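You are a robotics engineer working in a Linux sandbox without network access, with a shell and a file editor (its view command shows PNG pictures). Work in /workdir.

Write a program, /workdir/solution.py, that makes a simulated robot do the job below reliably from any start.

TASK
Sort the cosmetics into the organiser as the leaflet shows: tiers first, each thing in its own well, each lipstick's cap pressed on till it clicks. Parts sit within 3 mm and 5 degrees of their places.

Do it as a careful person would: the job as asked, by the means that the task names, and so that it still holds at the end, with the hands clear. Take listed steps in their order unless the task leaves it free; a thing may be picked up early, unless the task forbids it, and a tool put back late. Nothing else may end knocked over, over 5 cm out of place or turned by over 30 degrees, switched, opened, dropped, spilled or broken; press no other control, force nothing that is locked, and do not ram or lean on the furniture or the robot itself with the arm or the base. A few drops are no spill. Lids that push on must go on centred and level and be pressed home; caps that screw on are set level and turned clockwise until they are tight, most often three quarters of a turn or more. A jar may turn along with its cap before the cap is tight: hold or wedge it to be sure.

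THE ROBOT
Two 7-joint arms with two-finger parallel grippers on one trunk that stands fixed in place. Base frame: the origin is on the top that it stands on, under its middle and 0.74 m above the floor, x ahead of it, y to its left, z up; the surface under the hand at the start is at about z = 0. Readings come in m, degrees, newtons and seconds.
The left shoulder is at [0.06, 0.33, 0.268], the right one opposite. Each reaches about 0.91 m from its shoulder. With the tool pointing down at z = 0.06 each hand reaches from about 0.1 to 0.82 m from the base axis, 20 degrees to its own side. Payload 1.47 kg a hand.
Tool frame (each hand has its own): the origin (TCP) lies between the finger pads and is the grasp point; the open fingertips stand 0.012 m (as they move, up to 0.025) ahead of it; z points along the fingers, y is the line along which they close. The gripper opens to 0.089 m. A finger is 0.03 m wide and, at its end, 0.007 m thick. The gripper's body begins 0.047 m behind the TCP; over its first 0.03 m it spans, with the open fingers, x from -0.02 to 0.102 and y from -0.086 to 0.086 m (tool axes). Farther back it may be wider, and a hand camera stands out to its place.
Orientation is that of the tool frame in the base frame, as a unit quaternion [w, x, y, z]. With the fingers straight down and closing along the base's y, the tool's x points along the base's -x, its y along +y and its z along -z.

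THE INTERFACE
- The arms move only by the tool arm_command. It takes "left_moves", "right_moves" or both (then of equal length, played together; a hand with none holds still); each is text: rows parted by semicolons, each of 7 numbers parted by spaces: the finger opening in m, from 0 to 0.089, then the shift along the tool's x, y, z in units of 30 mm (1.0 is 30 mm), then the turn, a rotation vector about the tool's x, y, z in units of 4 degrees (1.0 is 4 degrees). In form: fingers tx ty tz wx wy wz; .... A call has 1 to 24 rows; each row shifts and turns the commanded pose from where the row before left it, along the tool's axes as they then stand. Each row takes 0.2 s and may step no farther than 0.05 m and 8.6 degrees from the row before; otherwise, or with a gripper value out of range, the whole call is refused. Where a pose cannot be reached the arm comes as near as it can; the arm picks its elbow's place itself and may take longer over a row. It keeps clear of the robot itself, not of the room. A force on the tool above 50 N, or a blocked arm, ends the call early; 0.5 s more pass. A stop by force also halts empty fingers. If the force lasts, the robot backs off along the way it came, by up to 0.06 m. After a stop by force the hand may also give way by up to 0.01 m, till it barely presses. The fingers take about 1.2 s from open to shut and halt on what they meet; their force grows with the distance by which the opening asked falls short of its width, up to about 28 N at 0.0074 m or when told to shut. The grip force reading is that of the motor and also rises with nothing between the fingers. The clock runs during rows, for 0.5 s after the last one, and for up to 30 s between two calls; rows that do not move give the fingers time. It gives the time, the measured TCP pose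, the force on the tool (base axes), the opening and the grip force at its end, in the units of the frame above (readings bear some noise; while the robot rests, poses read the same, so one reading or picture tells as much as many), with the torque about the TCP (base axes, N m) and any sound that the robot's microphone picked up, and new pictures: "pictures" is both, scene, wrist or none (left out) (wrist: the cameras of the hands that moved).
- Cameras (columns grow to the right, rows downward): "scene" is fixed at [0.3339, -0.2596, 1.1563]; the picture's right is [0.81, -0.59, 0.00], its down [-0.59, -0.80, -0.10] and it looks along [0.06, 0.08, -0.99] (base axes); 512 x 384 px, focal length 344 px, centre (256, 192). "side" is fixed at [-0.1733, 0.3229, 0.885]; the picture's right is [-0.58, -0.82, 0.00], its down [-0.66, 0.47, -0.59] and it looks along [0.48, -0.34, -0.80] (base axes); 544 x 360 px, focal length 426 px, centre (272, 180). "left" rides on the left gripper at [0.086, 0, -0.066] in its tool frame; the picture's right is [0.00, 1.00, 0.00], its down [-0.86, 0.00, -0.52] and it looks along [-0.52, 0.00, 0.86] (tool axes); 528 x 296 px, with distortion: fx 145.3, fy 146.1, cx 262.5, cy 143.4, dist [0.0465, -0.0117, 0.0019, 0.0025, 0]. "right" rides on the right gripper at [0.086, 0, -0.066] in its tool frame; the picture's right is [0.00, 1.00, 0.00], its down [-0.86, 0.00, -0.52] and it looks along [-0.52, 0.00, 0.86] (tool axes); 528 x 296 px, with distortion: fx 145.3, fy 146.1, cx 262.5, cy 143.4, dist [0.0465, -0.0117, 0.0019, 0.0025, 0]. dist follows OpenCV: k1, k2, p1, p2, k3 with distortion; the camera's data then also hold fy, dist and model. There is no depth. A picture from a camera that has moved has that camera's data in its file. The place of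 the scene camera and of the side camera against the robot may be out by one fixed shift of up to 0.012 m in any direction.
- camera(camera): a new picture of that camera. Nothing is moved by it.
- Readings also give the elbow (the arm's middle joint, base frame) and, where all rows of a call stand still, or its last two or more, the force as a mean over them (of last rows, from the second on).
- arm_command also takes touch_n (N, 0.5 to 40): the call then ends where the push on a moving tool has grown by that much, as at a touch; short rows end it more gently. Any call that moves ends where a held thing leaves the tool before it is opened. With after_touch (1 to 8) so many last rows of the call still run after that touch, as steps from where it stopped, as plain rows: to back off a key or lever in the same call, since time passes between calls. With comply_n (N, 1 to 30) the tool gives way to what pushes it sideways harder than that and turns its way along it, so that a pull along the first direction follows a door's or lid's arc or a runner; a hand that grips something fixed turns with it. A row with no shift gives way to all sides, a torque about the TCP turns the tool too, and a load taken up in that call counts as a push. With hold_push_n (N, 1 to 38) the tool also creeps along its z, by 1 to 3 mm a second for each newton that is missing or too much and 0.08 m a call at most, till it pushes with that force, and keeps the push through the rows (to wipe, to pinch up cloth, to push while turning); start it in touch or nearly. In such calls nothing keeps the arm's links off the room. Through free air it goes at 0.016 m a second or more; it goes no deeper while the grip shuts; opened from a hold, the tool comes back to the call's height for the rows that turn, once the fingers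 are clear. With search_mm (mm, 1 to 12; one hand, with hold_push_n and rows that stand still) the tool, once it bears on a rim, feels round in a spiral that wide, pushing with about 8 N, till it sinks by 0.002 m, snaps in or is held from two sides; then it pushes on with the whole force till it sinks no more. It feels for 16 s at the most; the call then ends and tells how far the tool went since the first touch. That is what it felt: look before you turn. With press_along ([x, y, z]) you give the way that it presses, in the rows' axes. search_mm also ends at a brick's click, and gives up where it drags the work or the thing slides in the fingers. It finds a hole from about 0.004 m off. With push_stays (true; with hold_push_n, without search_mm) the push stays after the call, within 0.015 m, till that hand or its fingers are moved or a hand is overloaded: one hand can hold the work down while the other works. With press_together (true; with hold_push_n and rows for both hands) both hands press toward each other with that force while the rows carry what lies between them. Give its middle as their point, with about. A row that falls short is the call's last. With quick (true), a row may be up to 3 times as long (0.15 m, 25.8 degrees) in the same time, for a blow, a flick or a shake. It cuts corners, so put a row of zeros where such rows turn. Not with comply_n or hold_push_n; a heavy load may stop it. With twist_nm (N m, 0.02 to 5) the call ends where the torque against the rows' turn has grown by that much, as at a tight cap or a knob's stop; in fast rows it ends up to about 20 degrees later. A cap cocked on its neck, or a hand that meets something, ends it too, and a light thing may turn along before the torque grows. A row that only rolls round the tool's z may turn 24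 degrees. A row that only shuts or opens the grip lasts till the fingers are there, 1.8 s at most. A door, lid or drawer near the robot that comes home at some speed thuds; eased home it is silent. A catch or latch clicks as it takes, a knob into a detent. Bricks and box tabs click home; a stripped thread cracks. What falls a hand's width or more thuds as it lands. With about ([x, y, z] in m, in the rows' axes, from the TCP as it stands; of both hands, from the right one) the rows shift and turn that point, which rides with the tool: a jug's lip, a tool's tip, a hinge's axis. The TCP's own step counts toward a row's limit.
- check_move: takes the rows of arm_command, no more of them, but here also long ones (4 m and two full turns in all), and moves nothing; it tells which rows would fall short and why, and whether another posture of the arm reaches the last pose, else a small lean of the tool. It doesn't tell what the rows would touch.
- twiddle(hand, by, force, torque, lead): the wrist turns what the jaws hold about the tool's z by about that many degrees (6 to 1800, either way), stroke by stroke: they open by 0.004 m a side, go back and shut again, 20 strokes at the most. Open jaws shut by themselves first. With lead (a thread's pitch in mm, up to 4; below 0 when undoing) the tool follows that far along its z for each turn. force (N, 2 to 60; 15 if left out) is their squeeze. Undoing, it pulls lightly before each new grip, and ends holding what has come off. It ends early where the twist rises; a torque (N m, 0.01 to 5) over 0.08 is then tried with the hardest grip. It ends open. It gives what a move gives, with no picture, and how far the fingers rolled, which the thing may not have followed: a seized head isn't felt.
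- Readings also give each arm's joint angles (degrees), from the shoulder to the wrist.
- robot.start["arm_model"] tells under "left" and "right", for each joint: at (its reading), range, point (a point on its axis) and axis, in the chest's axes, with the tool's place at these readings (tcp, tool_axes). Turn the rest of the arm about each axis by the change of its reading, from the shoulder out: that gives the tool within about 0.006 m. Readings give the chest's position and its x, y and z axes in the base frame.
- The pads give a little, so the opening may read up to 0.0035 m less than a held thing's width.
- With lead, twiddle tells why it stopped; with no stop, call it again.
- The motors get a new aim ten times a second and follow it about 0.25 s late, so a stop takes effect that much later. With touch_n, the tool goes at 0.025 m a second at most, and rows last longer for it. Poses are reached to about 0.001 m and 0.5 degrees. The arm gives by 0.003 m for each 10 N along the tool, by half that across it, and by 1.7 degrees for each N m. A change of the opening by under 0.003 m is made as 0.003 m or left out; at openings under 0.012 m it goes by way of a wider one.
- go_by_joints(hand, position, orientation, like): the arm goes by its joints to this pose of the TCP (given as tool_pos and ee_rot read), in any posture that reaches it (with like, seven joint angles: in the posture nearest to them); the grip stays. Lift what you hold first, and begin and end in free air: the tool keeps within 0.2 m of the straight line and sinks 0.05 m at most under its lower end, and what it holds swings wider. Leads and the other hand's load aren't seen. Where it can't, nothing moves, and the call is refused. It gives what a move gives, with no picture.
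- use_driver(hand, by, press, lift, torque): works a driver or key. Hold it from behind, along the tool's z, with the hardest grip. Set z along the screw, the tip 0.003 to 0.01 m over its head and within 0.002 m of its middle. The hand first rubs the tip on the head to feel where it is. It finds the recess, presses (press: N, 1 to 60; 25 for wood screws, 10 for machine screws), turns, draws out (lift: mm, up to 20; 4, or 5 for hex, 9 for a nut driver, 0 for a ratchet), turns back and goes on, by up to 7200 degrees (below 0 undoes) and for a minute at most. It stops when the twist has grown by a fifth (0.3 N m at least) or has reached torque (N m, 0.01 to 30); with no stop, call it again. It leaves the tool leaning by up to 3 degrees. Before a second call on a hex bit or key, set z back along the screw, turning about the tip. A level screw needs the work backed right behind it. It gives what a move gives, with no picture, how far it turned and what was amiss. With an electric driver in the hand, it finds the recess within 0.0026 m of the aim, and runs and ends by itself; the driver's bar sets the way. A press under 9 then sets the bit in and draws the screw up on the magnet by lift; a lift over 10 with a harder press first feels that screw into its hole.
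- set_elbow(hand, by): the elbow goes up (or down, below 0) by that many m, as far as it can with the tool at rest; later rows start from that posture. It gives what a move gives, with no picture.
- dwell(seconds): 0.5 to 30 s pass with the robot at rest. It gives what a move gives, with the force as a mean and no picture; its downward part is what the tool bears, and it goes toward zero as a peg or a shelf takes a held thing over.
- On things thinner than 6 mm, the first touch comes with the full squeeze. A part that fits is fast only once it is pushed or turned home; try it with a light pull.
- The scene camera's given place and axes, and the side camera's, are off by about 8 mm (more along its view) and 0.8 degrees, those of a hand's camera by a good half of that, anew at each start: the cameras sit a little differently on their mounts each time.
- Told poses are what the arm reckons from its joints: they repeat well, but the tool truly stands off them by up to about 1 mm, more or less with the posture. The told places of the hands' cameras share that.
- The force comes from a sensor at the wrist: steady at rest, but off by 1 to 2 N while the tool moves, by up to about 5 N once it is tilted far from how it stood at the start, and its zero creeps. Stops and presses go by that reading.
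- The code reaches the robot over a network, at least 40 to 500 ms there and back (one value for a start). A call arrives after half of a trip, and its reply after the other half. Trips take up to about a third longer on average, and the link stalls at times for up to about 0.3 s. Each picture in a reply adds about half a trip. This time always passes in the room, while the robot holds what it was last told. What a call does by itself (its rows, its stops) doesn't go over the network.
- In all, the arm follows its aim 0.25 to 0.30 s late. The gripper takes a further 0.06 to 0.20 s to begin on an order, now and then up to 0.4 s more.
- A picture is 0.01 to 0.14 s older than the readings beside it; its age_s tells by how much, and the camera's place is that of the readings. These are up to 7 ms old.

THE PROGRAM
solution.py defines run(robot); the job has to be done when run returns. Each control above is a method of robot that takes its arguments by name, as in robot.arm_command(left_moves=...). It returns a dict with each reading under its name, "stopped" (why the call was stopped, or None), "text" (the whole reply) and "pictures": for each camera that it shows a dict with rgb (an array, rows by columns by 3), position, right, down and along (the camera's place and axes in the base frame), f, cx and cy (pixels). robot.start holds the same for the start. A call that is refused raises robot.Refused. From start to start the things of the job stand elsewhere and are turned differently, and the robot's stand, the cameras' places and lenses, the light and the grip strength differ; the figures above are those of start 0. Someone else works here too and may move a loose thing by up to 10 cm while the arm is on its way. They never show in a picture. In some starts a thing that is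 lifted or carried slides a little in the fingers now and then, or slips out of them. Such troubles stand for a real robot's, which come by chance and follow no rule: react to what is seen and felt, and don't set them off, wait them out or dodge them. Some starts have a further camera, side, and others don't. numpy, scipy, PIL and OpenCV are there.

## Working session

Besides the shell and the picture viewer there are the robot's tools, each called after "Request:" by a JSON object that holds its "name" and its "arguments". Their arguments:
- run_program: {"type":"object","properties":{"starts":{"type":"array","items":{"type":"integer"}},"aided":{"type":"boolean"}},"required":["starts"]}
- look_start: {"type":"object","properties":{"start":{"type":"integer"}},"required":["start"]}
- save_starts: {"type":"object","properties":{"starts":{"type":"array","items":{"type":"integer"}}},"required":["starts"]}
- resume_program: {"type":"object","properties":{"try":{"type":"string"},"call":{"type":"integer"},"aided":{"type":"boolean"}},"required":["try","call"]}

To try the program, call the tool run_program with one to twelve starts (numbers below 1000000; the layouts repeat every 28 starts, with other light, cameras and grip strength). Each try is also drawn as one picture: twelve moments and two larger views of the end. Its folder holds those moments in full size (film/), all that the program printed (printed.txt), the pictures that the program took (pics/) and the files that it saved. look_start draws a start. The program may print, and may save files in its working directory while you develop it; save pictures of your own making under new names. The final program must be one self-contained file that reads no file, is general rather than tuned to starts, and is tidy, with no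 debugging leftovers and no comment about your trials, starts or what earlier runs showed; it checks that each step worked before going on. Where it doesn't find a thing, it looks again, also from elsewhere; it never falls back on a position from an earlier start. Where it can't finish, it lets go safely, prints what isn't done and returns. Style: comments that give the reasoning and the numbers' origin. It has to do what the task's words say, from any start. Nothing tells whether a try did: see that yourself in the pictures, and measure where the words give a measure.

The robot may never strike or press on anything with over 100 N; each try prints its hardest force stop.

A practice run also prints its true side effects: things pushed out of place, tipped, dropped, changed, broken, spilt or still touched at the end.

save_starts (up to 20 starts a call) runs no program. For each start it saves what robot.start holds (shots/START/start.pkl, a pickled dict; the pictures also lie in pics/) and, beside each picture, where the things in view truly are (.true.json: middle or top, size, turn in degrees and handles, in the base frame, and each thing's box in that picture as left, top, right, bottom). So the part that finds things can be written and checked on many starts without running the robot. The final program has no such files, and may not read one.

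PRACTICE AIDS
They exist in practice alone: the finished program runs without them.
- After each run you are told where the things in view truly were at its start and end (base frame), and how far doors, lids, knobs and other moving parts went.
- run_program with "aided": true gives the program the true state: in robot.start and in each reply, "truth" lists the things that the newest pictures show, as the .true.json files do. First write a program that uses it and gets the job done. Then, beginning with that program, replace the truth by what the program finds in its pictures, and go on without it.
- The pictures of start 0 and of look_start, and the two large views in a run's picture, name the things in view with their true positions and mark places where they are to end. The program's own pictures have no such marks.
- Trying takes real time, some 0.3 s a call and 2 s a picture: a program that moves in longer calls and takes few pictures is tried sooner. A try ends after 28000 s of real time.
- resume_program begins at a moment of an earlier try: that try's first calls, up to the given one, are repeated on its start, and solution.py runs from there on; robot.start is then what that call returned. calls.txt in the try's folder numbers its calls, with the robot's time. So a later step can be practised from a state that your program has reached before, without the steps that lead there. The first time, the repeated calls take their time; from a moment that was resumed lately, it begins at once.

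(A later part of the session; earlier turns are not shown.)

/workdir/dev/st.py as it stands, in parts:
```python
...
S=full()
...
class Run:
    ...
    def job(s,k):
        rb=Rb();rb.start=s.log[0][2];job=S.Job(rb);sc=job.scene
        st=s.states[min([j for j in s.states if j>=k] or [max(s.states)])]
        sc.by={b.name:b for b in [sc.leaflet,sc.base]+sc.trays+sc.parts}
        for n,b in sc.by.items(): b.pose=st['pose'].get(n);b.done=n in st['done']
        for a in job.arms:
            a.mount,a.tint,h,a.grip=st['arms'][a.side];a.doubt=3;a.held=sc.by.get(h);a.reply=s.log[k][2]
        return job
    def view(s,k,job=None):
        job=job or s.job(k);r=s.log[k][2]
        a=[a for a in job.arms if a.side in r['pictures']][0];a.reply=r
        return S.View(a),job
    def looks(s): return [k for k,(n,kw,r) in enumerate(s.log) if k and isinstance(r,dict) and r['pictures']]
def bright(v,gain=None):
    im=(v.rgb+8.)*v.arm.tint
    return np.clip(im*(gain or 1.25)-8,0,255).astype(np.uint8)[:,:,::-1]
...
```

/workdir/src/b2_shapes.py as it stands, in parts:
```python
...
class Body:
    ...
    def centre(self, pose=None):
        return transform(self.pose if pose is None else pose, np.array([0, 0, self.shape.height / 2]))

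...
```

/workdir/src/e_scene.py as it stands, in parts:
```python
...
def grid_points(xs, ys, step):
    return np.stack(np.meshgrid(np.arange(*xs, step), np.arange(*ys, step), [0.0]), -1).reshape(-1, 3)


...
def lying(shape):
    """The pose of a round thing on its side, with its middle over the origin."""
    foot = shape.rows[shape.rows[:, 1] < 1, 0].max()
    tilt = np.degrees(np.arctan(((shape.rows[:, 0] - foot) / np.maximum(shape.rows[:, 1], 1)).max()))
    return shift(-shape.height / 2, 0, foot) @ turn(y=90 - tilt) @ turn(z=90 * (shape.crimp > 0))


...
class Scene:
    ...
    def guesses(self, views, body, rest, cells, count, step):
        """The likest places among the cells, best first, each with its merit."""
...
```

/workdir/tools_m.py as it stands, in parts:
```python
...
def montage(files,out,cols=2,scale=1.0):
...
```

```bash
cd /workdir && cat src/d_arm.py src/b2_shapes.py src/b4_hand.py
```

```text
# ---------------------------------------------------------------------------------------------
# Arms
# ---------------------------------------------------------------------------------------------

ROW_SHIFT, ROW_TURN, ROWS_PER_CALL = 30.0, 4.0, 24    # the units and the limit of arm_command
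MOST_TURN = 7.5                                        # a row may turn by 8.6
SPARE = np.array([15, 8, 15, 6, 15, 8, 15])            # kept free at the ends of each joint's range
FAST, CARRY, EASY, FEEL, CREEP = 42, 32, 12, 4, 1.5    # row lengths; a row takes 0.2 s
TOUCH = 5.0                                            # the force reads 2 N off while moving


class Arm:
    """One arm: its kinematics, its camera's calibration and what its hand holds."""

    def __init__(self, robot, side):
        self.robot, self.side = robot, side
        self.outward = 1 if side == "left" else -1
        self.reply = robot.start
        model = robot.start["arm_model"][side]
        chest = make_pose(np.multiply(robot.start["chest position"], 1000),
                          np.transpose(robot.start["chest axes"]))
        self.zero, self.limits = np.array(model["at"]), np.array(model["range"])
        self.pivots = transform(chest, np.multiply(model["point"], 1000))
        self.axes = unit(np.array(model["axis"]) @ chest[:3, :3].T)
        self.tool = chest @ make_pose(np.multiply(model["tcp"], 1000),
                                      np.transpose(model["tool_axes"]))
        self.shoulder = self.pivots[0]
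        self.opening = WIDEST
        self.mount, self.tint = CAMERA, np.ones(3)    # the camera's pose on the tool, its gains
        self.doubt = 9                                # pixels by which the mount may be out
        self.held, self.grip = None, None    # the body in the hand and its pose in the tool frame
        self.held_width = None
        self.clicks = 0                      # how many snaps the microphone has heard

    def pose(self):
        w, x, y, z = self.reply[self.side + "_ee_rot"]
        return make_pose(np.multiply(self.reply[self.side + "_tool_pos"], 1000),
                         Rotation.from_quat([x, y, z, w]).as_matrix())

    def width(self):
        return 1000 * self.reply[self.side + "_gripper_width"]

    def joints(self):
        return np.array(self.reply[self.side + "_joint angles"])

    def forward(self, joints):
        """The tool's pose, and each joint's pivot and axis, at these joint angles."""
        pose, pivots, axes = np.eye(4), [], []
        for pivot, axis, angle in zip(self.pivots, self.axes, joints - self.zero):
            pivots.append(transform(pose, pivot))
            axes.append(pose[:3, :3] @ axis)
            pose = pose @ shift(*pivot) @ turn(*(axis * angle)) @ shift(*-pivot)
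        return pose @ self.tool, np.array(pivots), np.array(axes)

    def azimuth(self, pose):
        return heading(pose[:3, 3] - self.shoulder)

    def posture(self, goal):
        """Joint angles for a tool pose, or None where it is out of reach.

        The elbow is kept high, clear of all that stands on the table. It swings out only as far
        as it takes to keep the last joint off the end of its range.
        """
        wrist = goal @ shift(z=-250)
        joints = np.array([self.azimuth(wrist) * self.axes[0, 2], -10, 0, 130, 0, 60, 0.0])
        pose, _, axes = self.forward(joints)
        roll = wrap(heading((inverse(pose) @ goal)[:3, 0]) * (axes[6] @ pose[:3, 2]))
        joints[6] = np.clip(roll, -160, 160)
        for _ in range(30):
            pose, pivots, axes = self.forward(joints)
            miss = np.r_[goal[:3, 3] - pose[:3, 3], 5 * rotation_vector(goal @ inverse(pose))]
            slopes = np.r_[np.radians(np.cross(axes, pose[:3, 3] - pivots)).T, 5 * axes.T]
            excess = joints - np.clip(joints, self.limits[:, 0] + SPARE, self.limits[:, 1] - SPARE)
            pull = np.array([0, 0, 0.004, 0, 0.002, 0, 0]) + 0.05 * (excess != 0)
            away = np.where(excess != 0, excess, joints)
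            step = np.linalg.lstsq(np.r_[slopes, np.diag(pull), 0.003 * np.eye(7)],
                                   np.r_[miss, -pull * away, np.zeros(7)], rcond=None)[0]
            joints = np.clip(joints + step * min(1, 20 / (abs(step).max() + 1e-9)),
                             self.limits[:, 0] + 5, self.limits[:, 1] - 5)
            if abs(step).max() < 0.3:
                break
        distance, angle = gap(self.forward(joints)[0], goal)
        return joints if distance < 0.5 and angle < 0.2 else None

    @staticmethod
    def line(start, goal, step):
        """Poses along a straight line, a row apart; the start is left out."""
        way, spin = goal[:3, 3] - start[:3, 3], rotation_vector(inverse(start) @ goal)
        count = int(max(np.linalg.norm(way) / step, np.linalg.norm(spin) / MOST_TURN)) + 1
        return [shift(*way * part) @ start @ turn(*spin * part)
                for part in np.arange(1, count + 1) / count]

    def arc(self, start, goal, joints, step):
        """Poses along an arc round the shoulder, rolled the way that the last joint allows."""
        def polar(pose):
            lean = np.degrees(np.arcsin((turn(z=-tool_yaw(pose)) @ pose)[0, 2]))
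            return np.array([np.linalg.norm(pose[:2, 3] - self.shoulder[:2]), self.azimuth(pose),
                             pose[2, 3], tool_yaw(pose), lean])

        first, change = polar(start), polar(goal) - polar(start)
        roll = (joints[6] - self.joints()[6]) * (self.axes[6] @ self.tool[:3, 2])
        change[3] = change[1] - roll + wrap(change[3] - change[1] + roll)
        sweep = np.radians(change[1]) * (first[0] + max(change[0], 0))
        count = int(max(np.linalg.norm([change[0], sweep, change[2]]) / step,
                        np.hypot(change[3], change[4]) / MOST_TURN)) + 1
        poses = []
        for part in np.arange(1, count) / count:
            radius, azimuth, z, yaw, lean = first + part * change
            x, y = self.shoulder[:2] + radius * turn(z=azimuth)[:2, 0]
            poses.append(tool_pose((x, y, z), yaw, lean))
        return poses + self.line(poses[-1] if poses else start, goal, step)

    def rows(self, steps):
        return {self.side + "_moves": ";".join(" ".join("%.5f" % value for value in (
            self.opening / 1000, *step[:3, 3] / ROW_SHIFT, *rotation_vector(step) / ROW_TURN))
            for step in steps)}

    def reaches(self, goal):
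        """Whether the robot expects to get there in a line, from the posture that it has."""
        return "short" not in self.robot.check_move(**self.rows([inverse(self.pose()) @ goal]))["text"]

    def send(self, steps, **options):
        """One call, of steps in the tool's own frame. Returns why it was stopped, or None."""
        self.hear(self.robot.arm_command(**self.rows(steps), **options))
        return self.reply["stopped"]

    def hear(self, reply):
        self.reply = reply
        self.clicks += any(word in str(reply.get("heard")) for word in ("snap", "click"))
        if self.held:
            body = self.held
            body.pose = self.pose() @ self.grip
            if self.width() < 0.4 * self.held_width:
                self.held = None
                raise Lost("the %s has slipped out of the fingers" % body.name, body)

    def follow(self, poses, **options):
        """Steps are reckoned from the measured pose, which takes out the arm's slack."""
        for first in range(0, len(poses), ROWS_PER_CALL):
            part = [self.pose()] + poses[first:first + ROWS_PER_CALL]
            distance, angle = gap(*part[:2])
            if distance > 49 or angle > 8.5:
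                return "it fell short"
            if self.send([inverse(a) @ b for a, b in zip(part, part[1:])], **options):
                return self.reply["stopped"]
        return None

    def move(self, goal, step, **options):
        return self.follow(self.line(self.pose(), goal, step), **options)

    def feel(self, goal, step=FEEL):
        """Moves gently. Tells whether the hand met something on the way."""
        return bool(self.move(goal, step, touch_n=TOUCH))

    def lift(self, height):
        self.move(shift(z=height) @ self.pose(), EASY)

    def by_joints(self, goal, joints):
        x, y, z, w = Rotation.from_matrix(goal[:3, :3]).as_quat().tolist()
        try:
            self.hear(self.robot.go_by_joints(
                hand=self.side, position=(goal[:3, 3] / 1000).tolist(), orientation=[w, x, y, z],
                like=joints.tolist()))
        except self.robot.Refused as refusal:
            raise Trouble("the %s arm can't get there: %s" % (self.side, refusal))

    def align(self, goal):
        for _ in range(3):
            distance, angle = gap(self.pose(), goal)
            if distance < 0.3 and angle < 0.17 or self.feel(goal):
                break

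    def stay(self, rows, **options):
        return self.send([np.eye(4)] * rows, **options)

    def fingers(self, opening):
        """A row that only works the grip lasts till the fingers are there."""
        if abs(min(opening, WIDEST) - self.opening) > 0.5:
            self.opening = min(opening, WIDEST)
            self.stay(3)

    def look(self):
        self.stay(1, pictures="wrist")
        return View(self)

# ---------------------------------------------------------------------------------------------
# Shapes
# ---------------------------------------------------------------------------------------------

class Shape:
    """A solid swept round an outline, which is a point for round things or else a rectangle.

    The profile goes up the outside and over the top. Its rows are (offset from the outline,
    height, colour from there to the next row). With a crimp, the outline is drawn out along x
    toward the top, as on a tube. Marks are further edges, each a pair of points and tangents.
    A border is a band so wide round the top's outline that must not have the top's colour.
    """

    CELL, APRON = 0.5, 40.0     # the grid of the distance table, and how far it reaches out

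    def __init__(self, profile, half=(0, 0), corner=0, crimp=0, marks=(), border=0):
        self.half, self.corner, self.crimp = np.array(half, float), corner, crimp
        self.rows = np.array([row[:2] for row in profile], float)
        self.paints = [row[2] for row in profile[:-1]]
        self.height = self.rows[:, 1].max()
        self.radius = self.rows[:, 0].max()
        self.round = not self.half.any()
        self.reach = np.hypot(np.linalg.norm(self.half) + self.radius + crimp, self.height / 2)
        self.spacing = 3.0 if self.round else 8.0
        self._make_skin(border)
        self._make_edges(marks)
        self._make_table()

    def _half_at(self, z):
        drawn = np.interp(z, [self.rows[-3, 1], self.height], [0, self.crimp]) if self.crimp else 0
        return self.half[0] + drawn, self.half[1]

    def ring(self, offset, z, count=None, spacing=None):
        """Evenly spaced points round the solid, and their level normals."""
        corner = max(self.corner + offset, 0.01)
        angles = np.radians(np.add.outer([0, 90, 180, 270], np.linspace(0, 90, 19))).ravel()
        normals = np.c_[np.cos(angles), np.sin(angles)]
        signs = np.repeat([[1, 1], [-1, 1], [-1, -1], [1, -1]], 19, axis=0)
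        loop = np.c_[signs * (np.add(self._half_at(z), offset) - corner) + corner * normals, normals]
        loop = np.r_[loop, loop[:1]]
        along = np.r_[0, np.cumsum(np.linalg.norm(np.diff(loop[:, :2], axis=0), axis=1))]
        count = count or max(3, round(along[-1] / spacing))
        stops = (np.arange(count) + 0.5) / count * along[-1]
        x, y, nx, ny = (np.interp(stops, along, column) for column in loop.T)
        return np.c_[x, y, np.full(count, z)], unit(np.c_[nx, ny, np.zeros(count)])

    def _make_skin(self, border):
        """Points spread over the surface, each with its normal, its area and its paint."""
        spacing = 4.5 if self.round else self.half.min() / 3.5
        skin, bands = [], list(zip(self.rows, self.rows[1:], self.paints))
        if border:
            bands.append((np.array([border, self.height]), np.array([1, self.height]),
                          "not " + self.paints[-1]))
        for start, end, paint in bands:
            length, (out, up) = np.linalg.norm(end - start), unit(end - start)
            count = max(1, round(length / spacing))
            for offset, z in start + np.outer((np.arange(count) + 0.5) / count, end - start):
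                points, level = self.ring(offset, z, spacing=spacing)
                area = np.linalg.norm(points[1] - points[0]) * length / count
                skin.append(np.c_[points, level * up + [0, 0, -out],
                                  np.tile([area, PAINT_INDEX[paint]], (len(points), 1))])
        skin = np.vstack(skin)
        self.skin, self.normals = skin[:, :3], skin[:, 3:6]
        self.areas, self.skin_paints = skin[:, 6], skin[:, 7].astype(int)

    def _make_edges(self, marks):
        """Rings where the paint changes or the profile bends, and the marks."""
        edges, ways = list(marks), unit(np.diff(self.rows, axis=0))
        for k in range(len(self.rows) - 1):
            if self.rows[k, 0] + self.half.min() > 0 and (
                    k == 0 or self.paints[k] != self.paints[k - 1] or ways[k] @ ways[k - 1] < 0.8):
                points, level = self.ring(*self.rows[k], spacing=self.spacing)
                edges.append((points, np.cross([0, 0, 1], level)))
        self.edge_points, self.edge_tangents = (np.vstack(part) for part in zip(*edges))
        rings = np.array([self.ring(*row, count=48)[0] for row in self.rows])
        self.hull = rings[:, ::2].reshape(-1, 3)
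        tall = (np.diff(self.rows[:, 1]) > 2.5) & self.round
        self.walls = rings[:-1][tall], rings[1:][tall]

    def _make_table(self):
        """The signed distance from the surface, over offset and height."""
        self.origin = np.array([-self.half.min(), -self.APRON])
        size = ((np.array([self.radius, self.height]) + self.APRON - self.origin) / self.CELL)
        inside = np.zeros(size[::-1].astype(int), np.uint8)
        outline = np.r_[[[self.origin[0], self.rows[0, 1]]], self.rows]
        cv2.fillPoly(inside, [np.round((outline - self.origin) / self.CELL).astype(np.int32)], 1)
        self.table = self.CELL * (cv2.distanceTransform(1 - inside, cv2.DIST_L2, 5)
                                  - cv2.distanceTransform(inside, cv2.DIST_L2, 5) + inside)

    def offset(self, points):
        half_x, half_y = self._half_at(points[..., 2])
        x, y = abs(points[..., 0]) - half_x + self.corner, abs(points[..., 1]) - half_y + self.corner
        return (np.hypot(np.maximum(x, 0), np.maximum(y, 0))
                + np.minimum(np.maximum(x, y), 0) - self.corner)

    def distance(self, points):
        cells = (np.stack([self.offset(points), points[..., 2]], -1) - self.origin) / self.CELL
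        kept = np.clip(np.round(cells), 0, np.subtract(self.table.shape[::-1], 1)).astype(int)
        beyond = np.maximum(abs(cells - kept).max(-1) - 0.5, 0)
        return self.table[kept[..., 1], kept[..., 0]] + self.CELL * beyond

    def edges(self, eye):
        """Edge points and tangents as seen from the eye: the fixed ones and the walls' outline."""
        lower, upper = self.walls
        across = np.roll(lower + upper, -1, axis=1) - np.roll(lower + upper, 1, axis=1)
        facing = (np.cross(across, upper - lower) * (eye - lower)).sum(-1)
        following = np.roll(facing, -1, axis=1)
        points, tangents = [self.edge_points], [self.edge_tangents]
        for wall, k in zip(*np.nonzero(facing * following < 0)):
            part = facing[wall, k] / (facing[wall, k] - following[wall, k])
            line = line_mark(*((1 - part) * ring[wall, k] + part * ring[wall, (k + 1) % 48]
                               for ring in (lower, upper)), spacing=self.spacing)
            points.append(line[0])
            tangents.append(line[1])
        return np.vstack(points), np.vstack(tangents)


def line_mark(start, end, spacing):
    way = np.subtract(end, start)
    count = max(1, round(np.linalg.norm(way) / spacing))
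    return start + np.outer((np.arange(count) + 0.5) / count, way), np.tile(unit(way), (count, 1))


def circle_mark(x, z, radius):
    angles = np.linspace(0, 2 * np.pi, 20, endpoint=False)
    out = np.c_[np.cos(angles), np.sin(angles), 0 * angles]
    return [x, 0, z] + radius * out, np.cross([0, 0, 1], out)


class Body:
    """A thing of the job: its shape, and its pose once it has been found."""

    def __init__(self, name, shape, holder=None, seat=None):
        self.name, self.shape = name, shape
        self.holder, self.seat = holder, seat    # the body that it belongs in, and its pose in that
        self.pose = None
        self.last_place = None                   # where it was when it went missing
        self.done = False

    def centre(self, pose=None):
        return transform(self.pose if pose is None else pose, np.array([0, 0, self.shape.height / 2]))

    def top(self):
        return transform(self.pose, self.shape.hull)[:, 2].max()

    def distance(self, points):
        return self.shape.distance(transform(inverse(self.pose), points))

    def upright(self):
        return self.pose[2, 2] > 0.9

    def home(self):
        return self.holder.pose @ self.seat


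# ---------------------------------------------------------------------------------------------
# The hand, as balls (x, y, z, radius) in the tool frame
# ---------------------------------------------------------------------------------------------

WIDEST = 89.0
CAMERA = make_pose((86.45, 0, -66)) @ turn(y=-31.14) @ turn(z=90)


def fingertip(opening):
    """How far the tips stand ahead of the TCP: each finger swings on links 55 long."""
    return np.sqrt(55 ** 2 - (opening / 2 - 9) ** 2) - 29.9


def balls(start, end, radius, half_width):
    """A slab of balls between two (y, z) points, and its mirror image."""
    count = int(np.linalg.norm(np.subtract(end, start)) / (1.3 * radius)) + 2
    across = np.linspace(radius - half_width, half_width - radius, int(1.4 * half_width / radius) + 1)
    return [(x, side * y, z, radius) for y, z in np.linspace(start, end, count)
            for x in across for side in (-1, 1)]


def finger_balls(opening):
    y, z = opening / 2, fingertip(opening)
    return np.array(balls((y + 3.5, z - 3.5), (y + 3.5, z - 38), 3.6, 15.5)      # the pad's plate
                    + balls((y + 5, z - 15), (y + 8, z - 35), 4, 15.5)           # its back
                    + balls((y + 9, z - 36), (y + 26, z - 61), 8, 16)            # the finger's root
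                    + balls((y + 26, z - 61), (35, -91), 8, 16)                  # outer link
                    + balls((y + 11, z - 46), (20, -76), 7, 19))                 # inner link


HOUSING = np.array(balls((0, -67), (30, -67), 20, 20) + balls((0, -105), (15, -105), 38, 38)
                   + [(x, y, -67, 20) for x in (30, 56, 82) for y in (-32, 0, 32)]
                   + [(0, 0, z, 50) for z in (-150, -200, -250)])
```

```bash
cd /workdir && cat src/c_vision.py src/b1_paints.py; cat dev/q6.py dev/st.py dev/rec.py
```

```text
# ---------------------------------------------------------------------------------------------
# Seeing
# ---------------------------------------------------------------------------------------------

RAY_STOPS = np.r_[2.5, 4, np.arange(6, 40, 3), np.arange(42, 190, 6)]


class View:
    """One picture of a hand camera, undistorted, with the place that it was taken from."""

    def __init__(self, arm):
        picture = arm.reply["pictures"][arm.side]
        self.arm, self.width = arm, arm.width()
        self.lens = np.array([[picture["f"], 0, picture["cx"]],
                              [0, picture["fy"], picture["cy"]], [0, 0, 1]])
        self.size = picture["rgb"].shape[1::-1]
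        maps = cv2.initUndistortRectifyMap(self.lens, np.array(picture["dist"]), None, self.lens,
                                           self.size, cv2.CV_32FC1)
        self.rgb = cv2.remap(picture["rgb"], *maps, cv2.INTER_CUBIC, borderMode=cv2.BORDER_REPLICATE)
        self.framed = ((maps[0] > 2) & (maps[0] < self.size[0] - 3)
                       & (maps[1] > 2) & (maps[1] < self.size[1] - 3))
        # The camera's axes are told with more digits than the tool's.
        axes = Rotation.from_matrix(np.transpose(
            [picture[key] for key in ("right", "down", "along")])).as_matrix()
        self.tool = make_pose(arm.pose()[:3, 3], axes @ CAMERA[:3, :3].T)
        # In logarithms an edge is as strong in shadow as in light.
        self.smooth = cv2.GaussianBlur(self.rgb.astype(np.float32), (0, 0), 0.7)
        self.logs = np.log(self.smooth + 20)
        across, down = (cv2.Sobel(self.logs, -1, *order, scale=1 / 8) for order in ((1, 0), (0, 1)))
        self.grain = np.stack([(across ** 2 - down ** 2).sum(-1), 2 * (across * down).sum(-1)], -1)
        self.refresh()

    def aim(self):
        self.camera = self.tool @ self.arm.mount
        self.eye = self.camera[:3, 3]
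        self.matrix = self.lens @ inverse(self.camera)[:3]

    def refresh(self):
        """Works out what depends on the camera's mount and tint."""
        self.aim()
        self.codes = colour_codes(np.log((self.smooth + BLACK_LEVEL) * self.arm.tint))
        hidden = np.pad(~self.framed[3:-3, 3:-3], 3, constant_values=True).astype(np.uint8)
        hand = finger_balls(self.width)
        pixels, depths = self.project(transform(self.tool, hand[:, :3]))
        for pixel, depth, radius in zip(pixels, depths, hand[:, 3]):
            size = radius * self.lens[0, 0] / depth + self.arm.doubt
            cv2.circle(hidden, (round(pixel[0]), round(pixel[1])), round(size), 1, -1)
        housing = self.project(transform(self.tool, np.array([[37.0, 0, -52]])))[0][0, 1]
        hidden[int(housing - 2 * self.arm.doubt):] = 1
        self.clear = hidden == 0

    def project(self, points):
        seen = points @ self.matrix[:, :3].T + self.matrix[:, 3]
        depths = np.maximum(seen[..., 2], 10)
        return np.where(seen[..., 2:] > 10, seen[..., :2] / depths[..., None], -99), depths

    def cells(self, points):
        """The row and column that each point falls on; what is outside falls on the frame."""
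        pixels = self.project(points)[0] + 0.5
        return (np.clip(pixels[..., 1], 0, self.size[1] - 1).astype(int),
                np.clip(pixels[..., 0], 0, self.size[0] - 1).astype(int))

    def light(self, points):
        """The median brightness at the points, as a logarithm."""
        return np.median(np.log((self.smooth[self.cells(points)] + BLACK_LEVEL)).mean(1))

    def normals(self, points, tangents):
        way = unit(self.project(points + 0.1 * tangents)[0] - self.project(points)[0])
        return np.stack([way[..., 1], -way[..., 0]], -1)


def white_balance(views):
    """The gains that give the table its usual colour: it is the commonest one near that."""
    grid = np.stack(np.meshgrid(np.arange(100, 560, 12), np.arange(-700, 600, 12), [0]), -1)
    samples = []
    for view in views:
        cells = view.cells(grid)
        near = np.linalg.norm(grid - view.eye, axis=-1) < 500
        samples.append(np.log(view.smooth[cells][view.clear[cells] & near] + BLACK_LEVEL))
    away = np.vstack(samples) - np.log(np.add(PAINTS["wood"][:3], BLACK_LEVEL))
    hues, cast = away - away.mean(1, keepdims=True), np.zeros(3)
    for width in (0.15, 0.1, 0.07, 0.05, 0.05):
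        weights = np.exp(-0.5 * ((hues - cast) ** 2).sum(1) / width ** 2)
        cast = np.average(hues, 0, weights)
    return np.exp(-np.average(away, 0, weights))


def bare_table(views, points):
    """From -1 to 1: how sure it is that wood shows at these points, in the two best views."""
    evidence = [np.full(points.shape[:-1], -1.0)] * 2
    for view in views:
        cells = view.cells(points)
        near = np.linalg.norm(points - view.eye, axis=-1) < 650
        evidence.append(np.where(view.clear[cells] & near,
                                 EVIDENCE[PAINT_INDEX["wood"], view.codes[cells]], -1))
    return np.sort(evidence, axis=0)[-2:].mean(0)


def rough_mount(views):
    """The camera's place to 2 mm, from where the open fingers stand in its pictures.

    The black fingers are all that is dark in every picture. Points just inside their outline
    are compared with points just outside it, for each shift of the camera.
    """
    light = np.percentile([view.logs.mean(2) for view in views], 80, axis=0)
    light = np.minimum(light, np.median(light) - 0.3).astype(np.float32)
    view = views[0]
    y, z = view.width / 2 + 0.6, fingertip(view.width)
    corners = [(-14, y, z - 36), (-14, y, z - 2), (14, y + 0.5, z - 1.2),
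               (14, y + 6, z - 1.2), (15.5, y + 7.5, z - 20)]
    points, tangents = (np.vstack(part) for part in zip(*(
        line_mark(start, end, 2.0) for start, end in zip(corners, corners[1:]))))
    points, tangents = np.r_[points, points * [1, -1, 1]], np.r_[tangents, tangents * [-1, 1, -1]]
    points = transform(view.tool, points)
    across = view.normals(points, tangents @ view.tool[:3, :3].T)
    grid = np.stack(np.meshgrid(*[np.arange(-6, 7)] * 3), -1).reshape(-1, 1, 3)
    best = np.zeros(3)
    for step in (3.0, 1.0, 0.25):
        shifts = best + step * grid
        pixels = view.project(points - shifts @ view.camera[:3, :3].T)[0]
        outside, inside = (cv2.remap(light, (pixels + side * (1 + step) * across).astype(np.float32),
                                     None, cv2.INTER_LINEAR) for side in (1, -1))
        best = shifts[(outside - inside).sum(1).argmax(), 0]
    return view.arm.mount @ shift(*best)


def transform_all(poses, points):
    return points @ poses[:, :3, :3].transpose(0, 2, 1) + poses[:, None, :3, 3]


class Sighting:
    """The parts of a body that a view would show if the body stood at about this pose."""

    def __init__(self, view, body, pose, others):
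        self.view, self.body, self.pose, shape = view, body, pose, body.shape
        eye = transform(inverse(pose), view.eye)
        centre = body.centre(pose)
        way = unit(view.eye - centre)
        self.blockers = [other for other in others if other is not body and np.linalg.norm(
            np.cross(way, other.centre() - centre)) < shape.reach + other.shape.reach]
        facing = (shape.normals * unit(eye - shape.skin)).sum(1)
        chosen = np.nonzero(facing > 0.15)[0]
        chosen = chosen[self._visible(shape.skin[chosen])]
        self.skin, self.paints = shape.skin[chosen], shape.skin_paints[chosen]
        depths = view.project(transform(pose, self.skin))[1]
        self.pixel_counts = (shape.areas * facing)[chosen] * (view.lens[0, 0] / depths) ** 2
        points, tangents = shape.edges(eye)
        chosen = self._visible(points)
        self.points, self.tangents = points[chosen], tangents[chosen]
        self.across = view.normals(transform(pose, self.points), self.tangents @ pose[:3, :3].T)
        self.scale = view.lens[0, 0] / np.maximum(
            np.linalg.norm(eye - self.points, axis=1), 100)        # pixels per mm

    def _visible(self, local):
        points = transform(self.pose, local)
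        visible = self.view.clear[self.view.cells(points)] & (points[:, 2] > -20)
        rays = points[:, None] + RAY_STOPS[:, None] * unit(self.view.eye - points)[:, None]
        own = transform(inverse(self.pose), rays[visible])
        visible[visible] = self.body.shape.distance(own).min(1) > -0.7
        for other in self.blockers:
            visible[visible] = other.distance(rays[visible]).min(1) > 1.0
        return visible

    def rate(self, poses):
        """For each pose: the sums of colour and of edge evidence, and their weights."""
        view = self.view
        cells = view.cells(transform_all(poses, self.skin))
        colour = (EVIDENCE[self.paints, view.codes[cells]] * view.clear[cells]) @ self.pixel_counts
        cells = view.cells(transform_all(poses, self.points))
        x, y = self.across.T
        power = np.maximum((view.grain[cells] * np.c_[x * x - y * y, 2 * x * y]).sum(-1), 0)
        edge = (power / (power + EDGE_POWER) * view.clear[cells]) @ self.scale ** 2
        return np.array([colour, edge]), np.array([self.pixel_counts.sum(), (self.scale ** 2).sum()])

    def measure(self, pose, reach):
        """Finds each edge point's edge within so many pixels, to a fraction of a pixel.

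        Gives the points in the body's frame, the pixels found, their normals and their weights.
        """
        view, points = self.view, transform(pose, self.points)
        pixels = view.project(points)[0]
        across = view.normals(points, self.tangents @ pose[:3, :3].T)
        steps = np.arange(-reach - 1, reach + 1.01, 0.5)
        strip = (pixels[:, None, None] + steps[:, None, None] * across[:, None, None]
                 + np.array([-0.8, 0, 0.8])[:, None] * (across @ [[0, 1], [-1, 0]])[:, None, None])
        strip = strip.reshape(len(points), -1, 2).astype(np.float32)
        values = cv2.remap(view.logs, strip, None, cv2.INTER_CUBIC)
        values = np.exp(0.7 * values).reshape(len(points), len(steps), 3, 3).mean(2)
        slope = np.linalg.norm(values[:, 2:] - values[:, :-2], axis=2)
        before, at, after, steps = slope[:, :-2], slope[:, 1:-1], slope[:, 2:], steps[2:-2]
        merit = ((at > before) & (at >= after)) * np.sqrt(at) * np.exp(-1.4 * (steps / reach) ** 2)
        best = np.arange(len(points)), merit.argmax(1)
        before, at, after = before[best], at[best], after[best]
        offsets = steps[best[1]] + 0.25 * (before - after) / np.minimum(before - 2 * at + after, -1e-6)
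        contrast = at / (0.7 * np.linalg.norm(values[:, len(steps) // 2 + 2], axis=1) / np.sqrt(3))
        weights = np.clip(contrast / 0.12 - 0.15, 0, 1) * (merit[best] > 0)
        return self.points, pixels + offsets[:, None] * across, across, weights


EDGE_POWER = 0.05 ** 2


def sightings(views, body, pose, others, most=8):
    """Sightings from the nearest views that show some of the body."""
    centre = body.centre(pose)
    found = []
    for view in sorted(views, key=lambda view: np.linalg.norm(view.eye - centre)):
        hull = transform(pose, body.shape.hull)
        if len(found) < most and view.clear[view.cells(hull)].mean() > 0.15:
            sighting = Sighting(view, body, pose, others)
            if len(sighting.points) >= 8:
                found.append(sighting)
    return found


def likeness(seen, poses):
    """How well the pictures agree with each pose: colour from -1 to 1 and edges from 0 to 1."""
    if not seen:
        return np.zeros((2, len(poses)))
    sums, weights = (sum(part) for part in zip(*(sighting.rate(poses) for sighting in seen)))
    return sums / (weights + [30, 3])[:, None]       # a glimpse of a few pixels counts for little


def twists(values):
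    """Poses from rows of a shift and a rotation vector."""
    poses = np.tile(np.eye(4), (len(values), 1, 1))
    poses[:, :3, 3] = values[:, :3]
    poses[:, :3, :3] = Rotation.from_rotvec(np.radians(values[:, 3:])).as_matrix()
    return poses


def twist(values):
    return twists(values[None])[0]


def spread_out(cells, yaws):
    """A pose at every cell for every yaw."""
    return twists(np.c_[np.repeat(cells, len(yaws), axis=0), np.zeros((len(cells) * len(yaws), 2)),
                        np.tile(yaws, len(cells))])


def spins(body, pose):
    """Whether turning the body about an upright changes its look."""
    return not body.shape.round or body.shape.crimp > 0 or abs(pose[2, 2]) < 0.9


def on_table(body, pose, span):
    """The freedom of a body that rests on something level: a frame, and how far the body may be
    out along and about that frame's axes."""
    yaw = min(np.degrees(span / (body.shape.crimp or body.shape.reach)), 40) * spins(body, pose)
    return shift(*body.centre(pose)), np.array([span, span, 0, 0, 0, yaw])


def settle(seen, pose, freedom):
    """The likest pose within a freedom, by grids that grow finer."""
    frame, spans = freedom
    grid = np.stack(np.meshgrid(*[np.arange(-3, 4) if span else [0] for span in spans]), -1)
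    best, steps = np.zeros(6), spans / 3
    while True:
        values = best + grid.reshape(-1, 6) * steps
        poses = frame @ twists(values) @ (inverse(frame) @ pose)
        colour, edge = likeness(seen, poses)
        # Coarse steps may straddle an edge. Of two poses that look alike the nearer one wins.
        k = (colour + edge * min(1.5, 3 / steps[:3].max())
             - 0.02 * ((values / (spans + 1e-9)) ** 2).sum(1)).argmax()
        if steps[:3].max() < 1:
            return poses[k]
        best, steps = values[k], steps / 2.2


def slopes_of(view, points, across):
    """How each edge point's pixel moves along its normal as the point moves."""
    pixels, depths = view.project(points)
    rows = view.matrix[:, :3]
    return (across @ rows[:2] - np.outer((across * pixels).sum(1), rows[2])) / depths[:, None], pixels


def twist_rows(slopes, points, frame):
    """The same for a shift (mm) and a turn (degrees) of the points in this frame."""
    moments = np.radians(np.cross(points - frame[:3, 3], slopes))
    return np.c_[slopes @ frame[:3, :3], moments @ frame[:3, :3]]


def adjust(seen, freedoms, arm=None, reaches=(2.5, 2, 1.5)):
    """Moves bodies, and the camera of the arm if one is given, till the edges fit best.

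    freedoms maps each body to its freedom. Changes the bodies' poses and the arm's mount.
    """
    order = {body: 6 * k for k, body in enumerate(freedoms)}
    sigmas = np.concatenate([sigma for _, sigma in freedoms.values()]
                            + [[2, 2, 2, 0.7, 0.7, 0.7] if arm else np.zeros(6)])
    starts, mount = {body: body.pose for body in freedoms}, arm and arm.mount
    values = np.zeros(len(sigmas))
    for number, reach in enumerate(reaches):
        edges = [sighting.measure(sighting.body.pose, reach) for sighting in seen]
        for tolerance in (4, 1.5, 0.6) if number == 0 else (0.5, 0.35):
            normal, pull = np.eye(len(sigmas)), -values
            for sighting, (local, found, across, weights) in zip(seen, edges):
                view, body = sighting.view, sighting.body
                points = transform(body.pose, local)
                slopes, pixels = slopes_of(view, points, across)
                misses = ((found - pixels) * across).sum(1)
                weights = weights / (1 + (misses / tolerance) ** 2)
                columns = np.r_[order[body]:order[body] + 6, -6:0]
                rows = np.c_[twist_rows(slopes, points, freedoms[body][0]),
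                             -twist_rows(slopes, points, view.camera)] * sigmas[columns]
                # Neighbouring points err together, so each counts as if 0.7 pixels out.
                normal[np.ix_(columns, columns)] += rows.T * weights @ rows / 0.7 ** 2
                pull[columns] += rows.T * weights @ misses / 0.7 ** 2
            values = values + np.linalg.solve(normal, pull)
            for body, (frame, _) in freedoms.items():
                change = twist((values * sigmas)[order[body]:order[body] + 6])
                body.pose = frame @ change @ inverse(frame) @ starts[body]
            if arm:
                arm.mount = mount @ twist((values * sigmas)[-6:])
                for sighting in seen:
                    sighting.view.aim()


def candidates(views, body, rest, cells, yaws, count):
    """The few places among the cells (x, y, z of the floor) that look most like the body.

    rest is the body's pose over a cell. First the upright over each cell is tested for any of
    the body's colours, then the best cells are tested with its whole skin at every turn.
    """
    shape = body.shape
    top = transform(rest, shape.hull)[:, 2].max()
    palette = EVIDENCE[[PAINT_INDEX[paint] for paint in set(shape.paints) - {"any"}]].max(0)
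    probes = cells[:, None] + np.outer([0.35, 0.6, 0.9], [0, 0, top])
    sums, weights = 0, 0.3
    for view in views:
        at = view.cells(probes)
        weight = view.clear[at] * (300 / np.linalg.norm(probes - view.eye, axis=-1)) ** 4
        sums, weights = sums + (palette[view.codes[at]] * weight).sum(1), weights + weight.sum(1)
    cells = cells[np.argsort(-sums / weights)[:min(1500, 12000 // len(yaws))]]
    places = spread_out(cells, yaws)
    poses = places @ rest
    few = np.searchsorted(np.cumsum(shape.areas), (np.arange(90) + 0.5) / 90 * shape.areas.sum())
    points = transform_all(poses, shape.skin[few]).astype(np.float32)
    normals = (shape.normals[few] @ poses[:, :3, :3].transpose(0, 2, 1)).astype(np.float32)
    sums, weights = 0, 2.0
    for view in views:
        at, way = view.cells(points), view.eye.astype(np.float32) - points
        length = np.sqrt(np.einsum("ijk,ijk->ij", way, way))
        weight = view.clear[at] * np.maximum(np.einsum("ijk,ijk->ij", normals, way), 0) / length
        weight *= (300 / length) ** 3
        sums = sums + (EVIDENCE[shape.skin_paints[few], view.codes[at]] * weight).sum(1)
        weights = weights + weight.sum(1)
    merits, best = sums / weights, []
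    apart = 1.5 * max(shape.half.min(), shape.radius)
    while len(best) < count and merits.max() > -0.5:
        k = merits.argmax()
        best.append(poses[k])
        merits[np.linalg.norm(places[:, :3, 3] - places[k, :3, 3], axis=1) < apart] = -1
    return best


# ---------------------------------------------------------------------------------------------
# Colours. They are medians over many pictures, each balanced on the table's wood. The fourth
# figure is the scatter against that of the wood: small, glossy things mirror what is round them.
# ---------------------------------------------------------------------------------------------

PAINTS = {
    "wood": (150, 113, 86, 1), "ochre": (150, 112, 69, 1.2), "stone": (180, 168, 170, 1),
    "sky": (100, 135, 172, 1.5), "maroon": (62, 42, 50, 1.5), "paper": (188, 181, 190, 1),
    "red": (160, 45, 52, 2.2), "pink": (205, 130, 165, 1.8), "purple": (92, 52, 122, 2.2),
    "red bullet": (100, 35, 42, 2.2), "pink bullet": (135, 70, 94, 2),
    "purple bullet": (74, 38, 62, 2.2), "gold": (115, 102, 66, 2),
    "yellow": (145, 111, 48, 2), "aloe": (62, 90, 62, 2.2), "green": (46, 120, 48, 2.2),
    "navy": (33, 33, 76, 2.2), "silver": (103, 105, 115, 1.3), "rose": (99, 65, 87, 1.6),
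    "rust": (130, 61, 53, 1.6), "black": (39, 39, 44, 1.5), "peach": (150, 112, 91, 1.2),
    "teal": (50, 98, 110, 2), "orange": (130, 65, 45, 2.2), "blue": (49, 85, 164, 2),
    "beige": (100, 74, 61, 1.3), "white": (150, 141, 152, 1), "grey": (80, 88, 102, 1.3),
}
GLOSSY = ("red", "pink", "purple", "rose", "teal", "orange", "grey", "black")
BACKGROUNDS = ("wood", "ochre", "stone", "sky", "maroon")
# Colours are compared by brightness, warmth and greenness, taken from logarithms so that shade
# changes the first alone. Their tables are so fine that the wood spans a few cells each way.
COLOUR_AXES = np.array([[1 / 3, 1 / 3, 1 / 3], [0.5, 0, -0.5], [-0.5, 1, -0.5]])
COLOUR_START, COLOUR_STEP = np.array([2.6, -1, -0.9]), np.array([0.2, 0.03, 0.02])
COLOUR_CELLS = 17, 66, 90
BLACK_LEVEL = 8.0


def colour_codes(logs):
    cells = np.clip((logs @ COLOUR_AXES.T - COLOUR_START) / COLOUR_STEP + 0.5,
                    0, np.subtract(COLOUR_CELLS, 1)).astype(int)
    return np.ravel_multi_index(np.moveaxis(cells, -1, 0), COLOUR_CELLS)


def colour_odds(red, green, blue, scatter):
    """The log likelihood of every colour code for a paint, in light or shade, pale or deep."""
    middle = COLOUR_AXES @ np.log(np.add([red, green, blue], BLACK_LEVEL))
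    away = np.indices(COLOUR_CELLS).reshape(3, -1).T * COLOUR_STEP + COLOUR_START - middle
    paler = 0.11 * scatter * middle * [0, 1, 1]
    spread = np.diag([0.36, 0.042 * scatter, 0.021 * scatter]) ** 2 + np.outer(paler, paler)
    squares = (away @ np.linalg.inv(spread) * away).sum(1)
    return -5.5 * np.log1p(squares / 8) - 0.5 * np.log(np.linalg.det(spread))


def colour_evidence():
    """From -1 to 1: how much more a colour looks like a paint than like anything behind it."""
    odds = {name: colour_odds(*paint) for name, paint in PAINTS.items()}
    for name in GLOSSY:       # seen steeply from above, their sides half mirror the blue tray
        for part in (0.25, 0.5):
            blend = (1 - part) * np.array(PAINTS[name][:3]) + part * np.array(PAINTS["sky"][:3])
            odds[name] = np.maximum(odds[name], colour_odds(*blend * (1 - 0.9 * part), 1.8))
    table = {"any": 0 * odds["wood"]}
    for name in PAINTS:
        rivals = [odds[other] for other in BACKGROUNDS
                  if other != name and not (other == "stone" and name in ("paper", "white"))]
        table[name] = np.tanh((odds[name] - np.maximum(np.max(rivals, 0), 0.5)) / 3)
    table.update({"not " + name: -table[name] for name in BACKGROUNDS + ("paper",)})
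    return {name: k for k, name in enumerate(table)}, np.array(list(table.values()), np.float32)


PAINT_INDEX, EVIDENCE = colour_evidence()

from st import *
R=Run('015_start0');job=R.job(69);sc=job.scene
V=[R.view(k,job)[0] for k in R.looks() if k<=69]
b=sc.by['pink cap'];print([(round(m,2),b.centre(p)) for m,p in sc.guesses(V,b,S.lying(b.shape),S.grid_points(*sc.REACHED,5.),3,5)])
from logs import *
S=full()
class Rb: pass
class Run:
    def __init__(s,run):
        s.log=load_log(run);s.states=pickle.load(open(ROOT+'runs/%s/states.pkl'%run,'rb'));s.name=run
    def job(s,k):
        rb=Rb();rb.start=s.log[0][2];job=S.Job(rb);sc=job.scene
        st=s.states[min([j for j in s.states if j>=k] or [max(s.states)])]
        sc.by={b.name:b for b in [sc.leaflet,sc.base]+sc.trays+sc.parts}
        for n,b in sc.by.items(): b.pose=st['pose'].get(n);b.done=n in st['done']
        for a in job.arms:
            a.mount,a.tint,h,a.grip=st['arms'][a.side];a.doubt=3;a.held=sc.by.get(h);a.reply=s.log[k][2]
        return job
    def view(s,k,job=None):
        job=job or s.job(k);r=s.log[k][2]
        a=[a for a in job.arms if a.side in r['pictures']][0];a.reply=r
        return S.View(a),job
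    def looks(s): return [k for k,(n,kw,r) in enumerate(s.log) if k and isinstance(r,dict) and r['pictures']]
def bright(v,gain=None):
    im=(v.rgb+8.)*v.arm.tint
    return np.clip(im*(gain or 1.25)-8,0,255).astype(np.uint8)[:,:,::-1]
def crop(v,b,others=(),size=150,dots=True,r=None,gain=None):
    c=v.project(b.centre()[None]);u=c[0][0];r=r or max(12,1.35*b.shape.reach*v.lens[0,0]/c[1][0]);sc=size/2/r
    M=np.array([[sc,0,size/2-u[0]*sc],[0,sc,size/2-u[1]*sc]])
    im=cv2.warpAffine(bright(v,gain),M,(size,size),flags=cv2.INTER_CUBIC)
    if dots:
        s=S.Sighting(v,b,b.pose,others)
        for q in v.project(S.transform(b.pose,s.points))[0]@M[:,:2].T+M[:,2]: cv2.circle(im,(int(q[0]*16),int(q[1]*16)),14,(0,255,0),-1,cv2.LINE_AA,4)
    return im
def whole(v,bodies,others,sc=2,gain=None):
    im=cv2.resize(bright(v,gain),None,fx=sc,fy=sc,interpolation=cv2.INTER_CUBIC)
    for b in bodies:
        if b.pose is None: continue
        s=S.Sighting(v,b,b.pose,others)
        for u in (v.project(S.transform(b.pose,s.points))[0]+.5)*sc-.5:
            cv2.circle(im,(int(u[0]*16),int(u[1]*16)),12,(0,255,0),-1,cv2.LINE_AA,4)
    return im
def label(im,t):
    im=np.ascontiguousarray(im);cv2.putText(im,str(t),(2,12),0,.42,(255,255,0),1,cv2.LINE_AA);return im


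_NOTES = []
_REC = [None]
_JOB = []
_STATES = {}
_init = Job.__init__


def _new_init(self, robot):
    _init(self, robot); _JOB[:] = [self]


Job.__init__ = _new_init


def note(*items):
    def text(x):
        if isinstance(x, (np.ndarray, list, tuple)):
            return '[' + ' '.join(text(float(v)) for v in np.ravel(x)) + ']'
        if isinstance(x, (float, np.floating)):
            return ('%.2f' % x if abs(x) < 3 else '%.1f' % x if abs(x) < 100 else '%.0f' % x).replace('0.', '.', int(abs(x) < 0.995))
        return str(x)
    line = '%d ' % (len(_REC[0]._log) - 1 if _REC[0] else 0) + ' '.join(map(text, items))
    _NOTES.append(line)
    if _REC[0] and _JOB:
        j = _JOB[0]
        _STATES[len(_REC[0]._log) - 1] = dict(
            pose={b.name: b.pose for b in j.scene.known()}, done=[b.name for b in j.scene.parts if b.done],
            arms={a.side: (a.mount, a.tint, a.held and a.held.name, a.grip) for a in j.arms})
    if _REC[0] is None or _REC[0]._echo:
        print(line)


class _Recorder:
    def __init__(self, robot, echo=False):
        self._r = robot; self.start = robot.start; self.Refused = robot.Refused; self._echo = echo
        self._log = [('start', {}, self._strip(robot.start))]
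    def _strip(self, r):
        r = dict(r); r['pictures'] = {k: {a: (b if a != 'rgb' else int(b.astype('int64').sum())) for a, b in p.items()} for k, p in r.get('pictures', {}).items()}
        return r
    def __getattr__(self, name):
        def call(**kw):
            try:
                r = getattr(self._r, name)(**kw)
            except self.Refused as e:
                self._log.append((name, kw, str(e))); raise
            self._log.append((name, kw, self._strip(r)))
            if r.get('heard'): note('heard', r['heard'])
            if len(self._log) % 40 == 0: self._save()
            return r
        return call
    def _save(self):
        import pickle
        pickle.dump(_STATES, open('states.pkl', 'wb'))
        if self._echo: return
        pickle.dump(self._log, open('log.pkl', 'wb'))
        open('notes.txt', 'w').write('\n'.join(_NOTES) + '\n')


_run = run


def run(robot, echo=False):
    rec = _REC[0] = _Recorder(robot, echo)
    try:
        _run(rec)
    finally:
        rec._save()
```

```bash
cd /workdir && cat dev/logs.py dev/replay.py dev/p2.py dev/t3.py | head -150; cd dev; export OMP_NUM_THREADS=1; time python3 q6.py
```

```text
import pickle,glob,cv2,numpy as np,json,os,sys,types
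ROOT='/workdir/'
np.set_printoptions(suppress=True,precision=2,linewidth=200)
def load_log(run):
    """calls of a run with their pictures put back in"""
    log=pickle.load(open(ROOT+'runs/%s/log.pkl'%run,'rb'))
    ims={}
    for f in glob.glob(ROOT+'runs/%s/pics/*.png'%run):
        im=cv2.imread(f)[:,:,::-1].copy(); ims[int(im.astype('int64').sum())]=im
    for name,kw,r in log:
        if isinstance(r,dict):
            for p in r['pictures'].values(): p['rgb']=ims.get(p['rgb'])
    return log
def truth(s):
    T={}
    for f in glob.glob(ROOT+'shots/%d/pics/*.true.json'%(s%28)):
        d=json.load(open(f))
        for t in (d if isinstance(d,list) else d.get('things',d)): T[(t['name'],tuple(t['centre']))]=t
    return list(T.values())
def module(parts='abcde'):
    m=types.ModuleType('S')
    for f in sorted(glob.glob(ROOT+'src/[%s]*_*.py'%parts)):
        exec(compile(open(f).read(),f,'exec'),m.__dict__)
    return m
sys.path.insert(0,ROOT)
from tools_m import montage
SURVEYS=['012_start0']+['013_start%d'%s for s in (1,2,4,5,6,8,11,14,21,23)]
def full():
    m=module('abcdefg');exec(compile(open(ROOT+'dev/rec.py').read(),'rec','exec'),m.__dict__);return m
from logs import *
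class End(BaseException): pass
class Replay:
    class Refused(Exception): pass
    def __init__(s,log,upto): s.log,s.k,s.start,s.upto=log,0,log[0][2],upto
    def __getattr__(s,name):
        def call(**kw):
            s.k+=1
            if s.k>=min(len(s.log),s.upto): raise End
            n,k,r=s.log[s.k]
            if n!=name: print('diverged at',s.k,n,name);raise End
            if isinstance(r,str): raise s.Refused(r)
            return r
        return call
if __name__=='__main__':
    S=full();run=sys.argv[1];os.chdir(ROOT+'runs/'+run)
    try: S.run(Replay(load_log(run),int(sys.argv[2])),True)
    except End: pass
from logs import *
S=full()
class Rb: pass
def setup(run):
    rb=Rb();rb.start=pickle.load(open(ROOT+'runs/%s/log.pkl'%run,'rb'))[0][2]
    job=S.Job(rb);sc=job.scene;P=pickle.load(open('../tmp/sc_%s.pkl'%run,'rb'))['pose']
    for b in [sc.leaflet,sc.base]+sc.trays+sc.parts: b.pose=P.get(b.name)
    sc.face_labels();return job,sc,job.planner
def draw(sc,W=430):
    im=np.full((W*9//16,W,3),255,np.uint8);k=W/1500
    px=lambda p:np.c_[(650-p[:,1])*k,(800-p[:,0])*k].astype(np.int32)
    for b in sc.known():
        h=S.transform(b.pose,b.shape.hull);h=h[h[:,2]>-5]
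        c=(0,0,255) if b in sc.caps else (0,120,0) if b in sc.tiers else (200,0,0) if b is sc.base else (0,0,0)
        cv2.polylines(im,[cv2.convexHull(px(h))],True,c,1)
    return im
if __name__=='__main__':
    ims=[]
    for run in SURVEYS:
        job,sc,pl=setup(run);im=draw(sc);cv2.putText(im,run[9:],(3,15),0,.5,(0,0,0));ims.append(im)
    montage(ims,'../tmp/a.png',3)
from vw import *
import time
def tint(views):
    g=np.stack(np.meshgrid(np.arange(100,560,12),np.arange(-700,600,12),[0]),-1).reshape(-1,3)
    L=[]
    for v in views:
        c=v.cells(g);ok=v.clear[c]&(np.linalg.norm(g-v.eye,axis=1)<500);L.append(np.log(v.rgb[c][ok]+8.))
    L=np.vstack(L);ch=L-L.mean(1,keepdims=True);w0=np.log(np.add(S.WOOD,8.));c=w0-w0.mean()
    for wd in (.15,.1,.07,.05,.05):
        w=np.exp(-((ch-c)**2).sum(1)/2/wd**2);c=w@ch/w.sum()
    return np.exp(w@L/w.sum())-8,w.sum()/len(w)
def truth_bodies(s):
    B={}
    nm={'hand cream tube':'tube','aloe gel bottle':'aloe','blusher brush':'blusher','cologne bottle':'cologne','primer bottle':'primer','foundation bottle':'foundation','cleansing milk bottle':'milk','glitter pot':'glitter','hair wax pot':'wax','kabuki brush':'kabuki'}
    for t in truth(s):
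        n=nm.get(t['name'],t['name'])
        P=S.shift(t['centre'][0]*1000,t['centre'][1]*1000,t['foot_top_z'][0]*1000)@S.turn(z=t['yaw'])
        B.setdefault(n,[]).append(P)
    return B
if __name__=='__main__':
  for run in SURVEYS:
    arms,V=views(run)
    print(run,[(tint([v for v in V if v.arm is a])) for a in arms.values()],sorted((k,len(v)) for k,v in truth_bodies(int(run.split('start')[1])).items() if k not in S.COSMETICS and k not in S.TIERS))
[(np.float64(0.82), array([366.88, 384.24,  10.5 ])), (np.float64(0.81), array([425.21, 384.45,  10.5 ])), (np.float64(0.68), array([428.79, 478.94,  10.5 ]))]
real	0m4.506s
user	0m4.093s
sys	0m0.433s
```

View /workdir/start0/pics/000_scene.png

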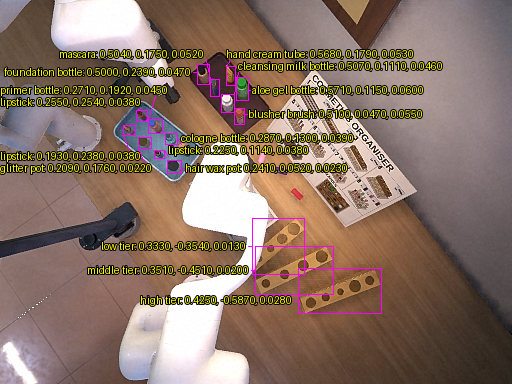

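```bash
cd /workdir/dev; export OMP_NUM_THREADS=1; cat > q7.py <<'E'
from st import *
import time
R=Run('015_start0');job=R.job(69);sc=job.scene
V=[R.view(k,job)[0] for k in R.looks() if k<=69]
for n in ('pink cap','red cap','purple cap'):
    sc.by[n].pose=None
for n in ('pink cap','red cap','purple cap'):
    b=sc.by[n];t=time.time()
    print(n,[(round(float(m),2),b.centre(p)[:2].round()) for m,p in sc.guesses(V,b,S.lying(b.shape),S.grid_points(*sc.REACHED,5.),10,5)],time.time()-t)
ims=[]
for v in V[:12]:
    ims.append(cv2.resize(bright(v),None,fx=.8,fy=.8))
montage(ims,'../tmp/a.png',3)
E
python3 q7.py
```

```text
pink cap [(1.34, array([494., -98.])), (0.82, array([367., 384.])), (0.81, array([425., 384.])), (0.78, array([381., 399.])), (0.76, array([425., 374.])), (0.73, array([365., 376.])), (0.72, array([373., 474.])), (0.68, array([429., 479.])), (0.65, array([439., 405.])), (0.55, array([419., 489.]))] 2.7066378593444824
red cap [(1.33, array([ 511., -268.])), (1.31, array([ 511., -268.])), (1.0, array([ 509., -262.])), (0.44, array([370., 596.])), (0.39, array([270., 615.])), (0.35, array([333., 595.])), (0.25, array([506.,  40.])), (0.23, array([276., 618.])), (0.2, array([320., 611.])), (0.19, array([305., 612.]))] 2.6583755016326904
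purple cap [(1.33, array([ 516., -173.])), (0.69, array([366., 384.])), (0.66, array([381., 399.])), (0.65, array([415., 375.])), (0.64, array([356., 375.])), (0.63, array([374., 473.])), (0.63, array([427., 388.])), (0.59, array([429., 479.])), (0.51, array([360., 491.])), (0.49, array([420., 491.]))] 2.7029685974121094
```

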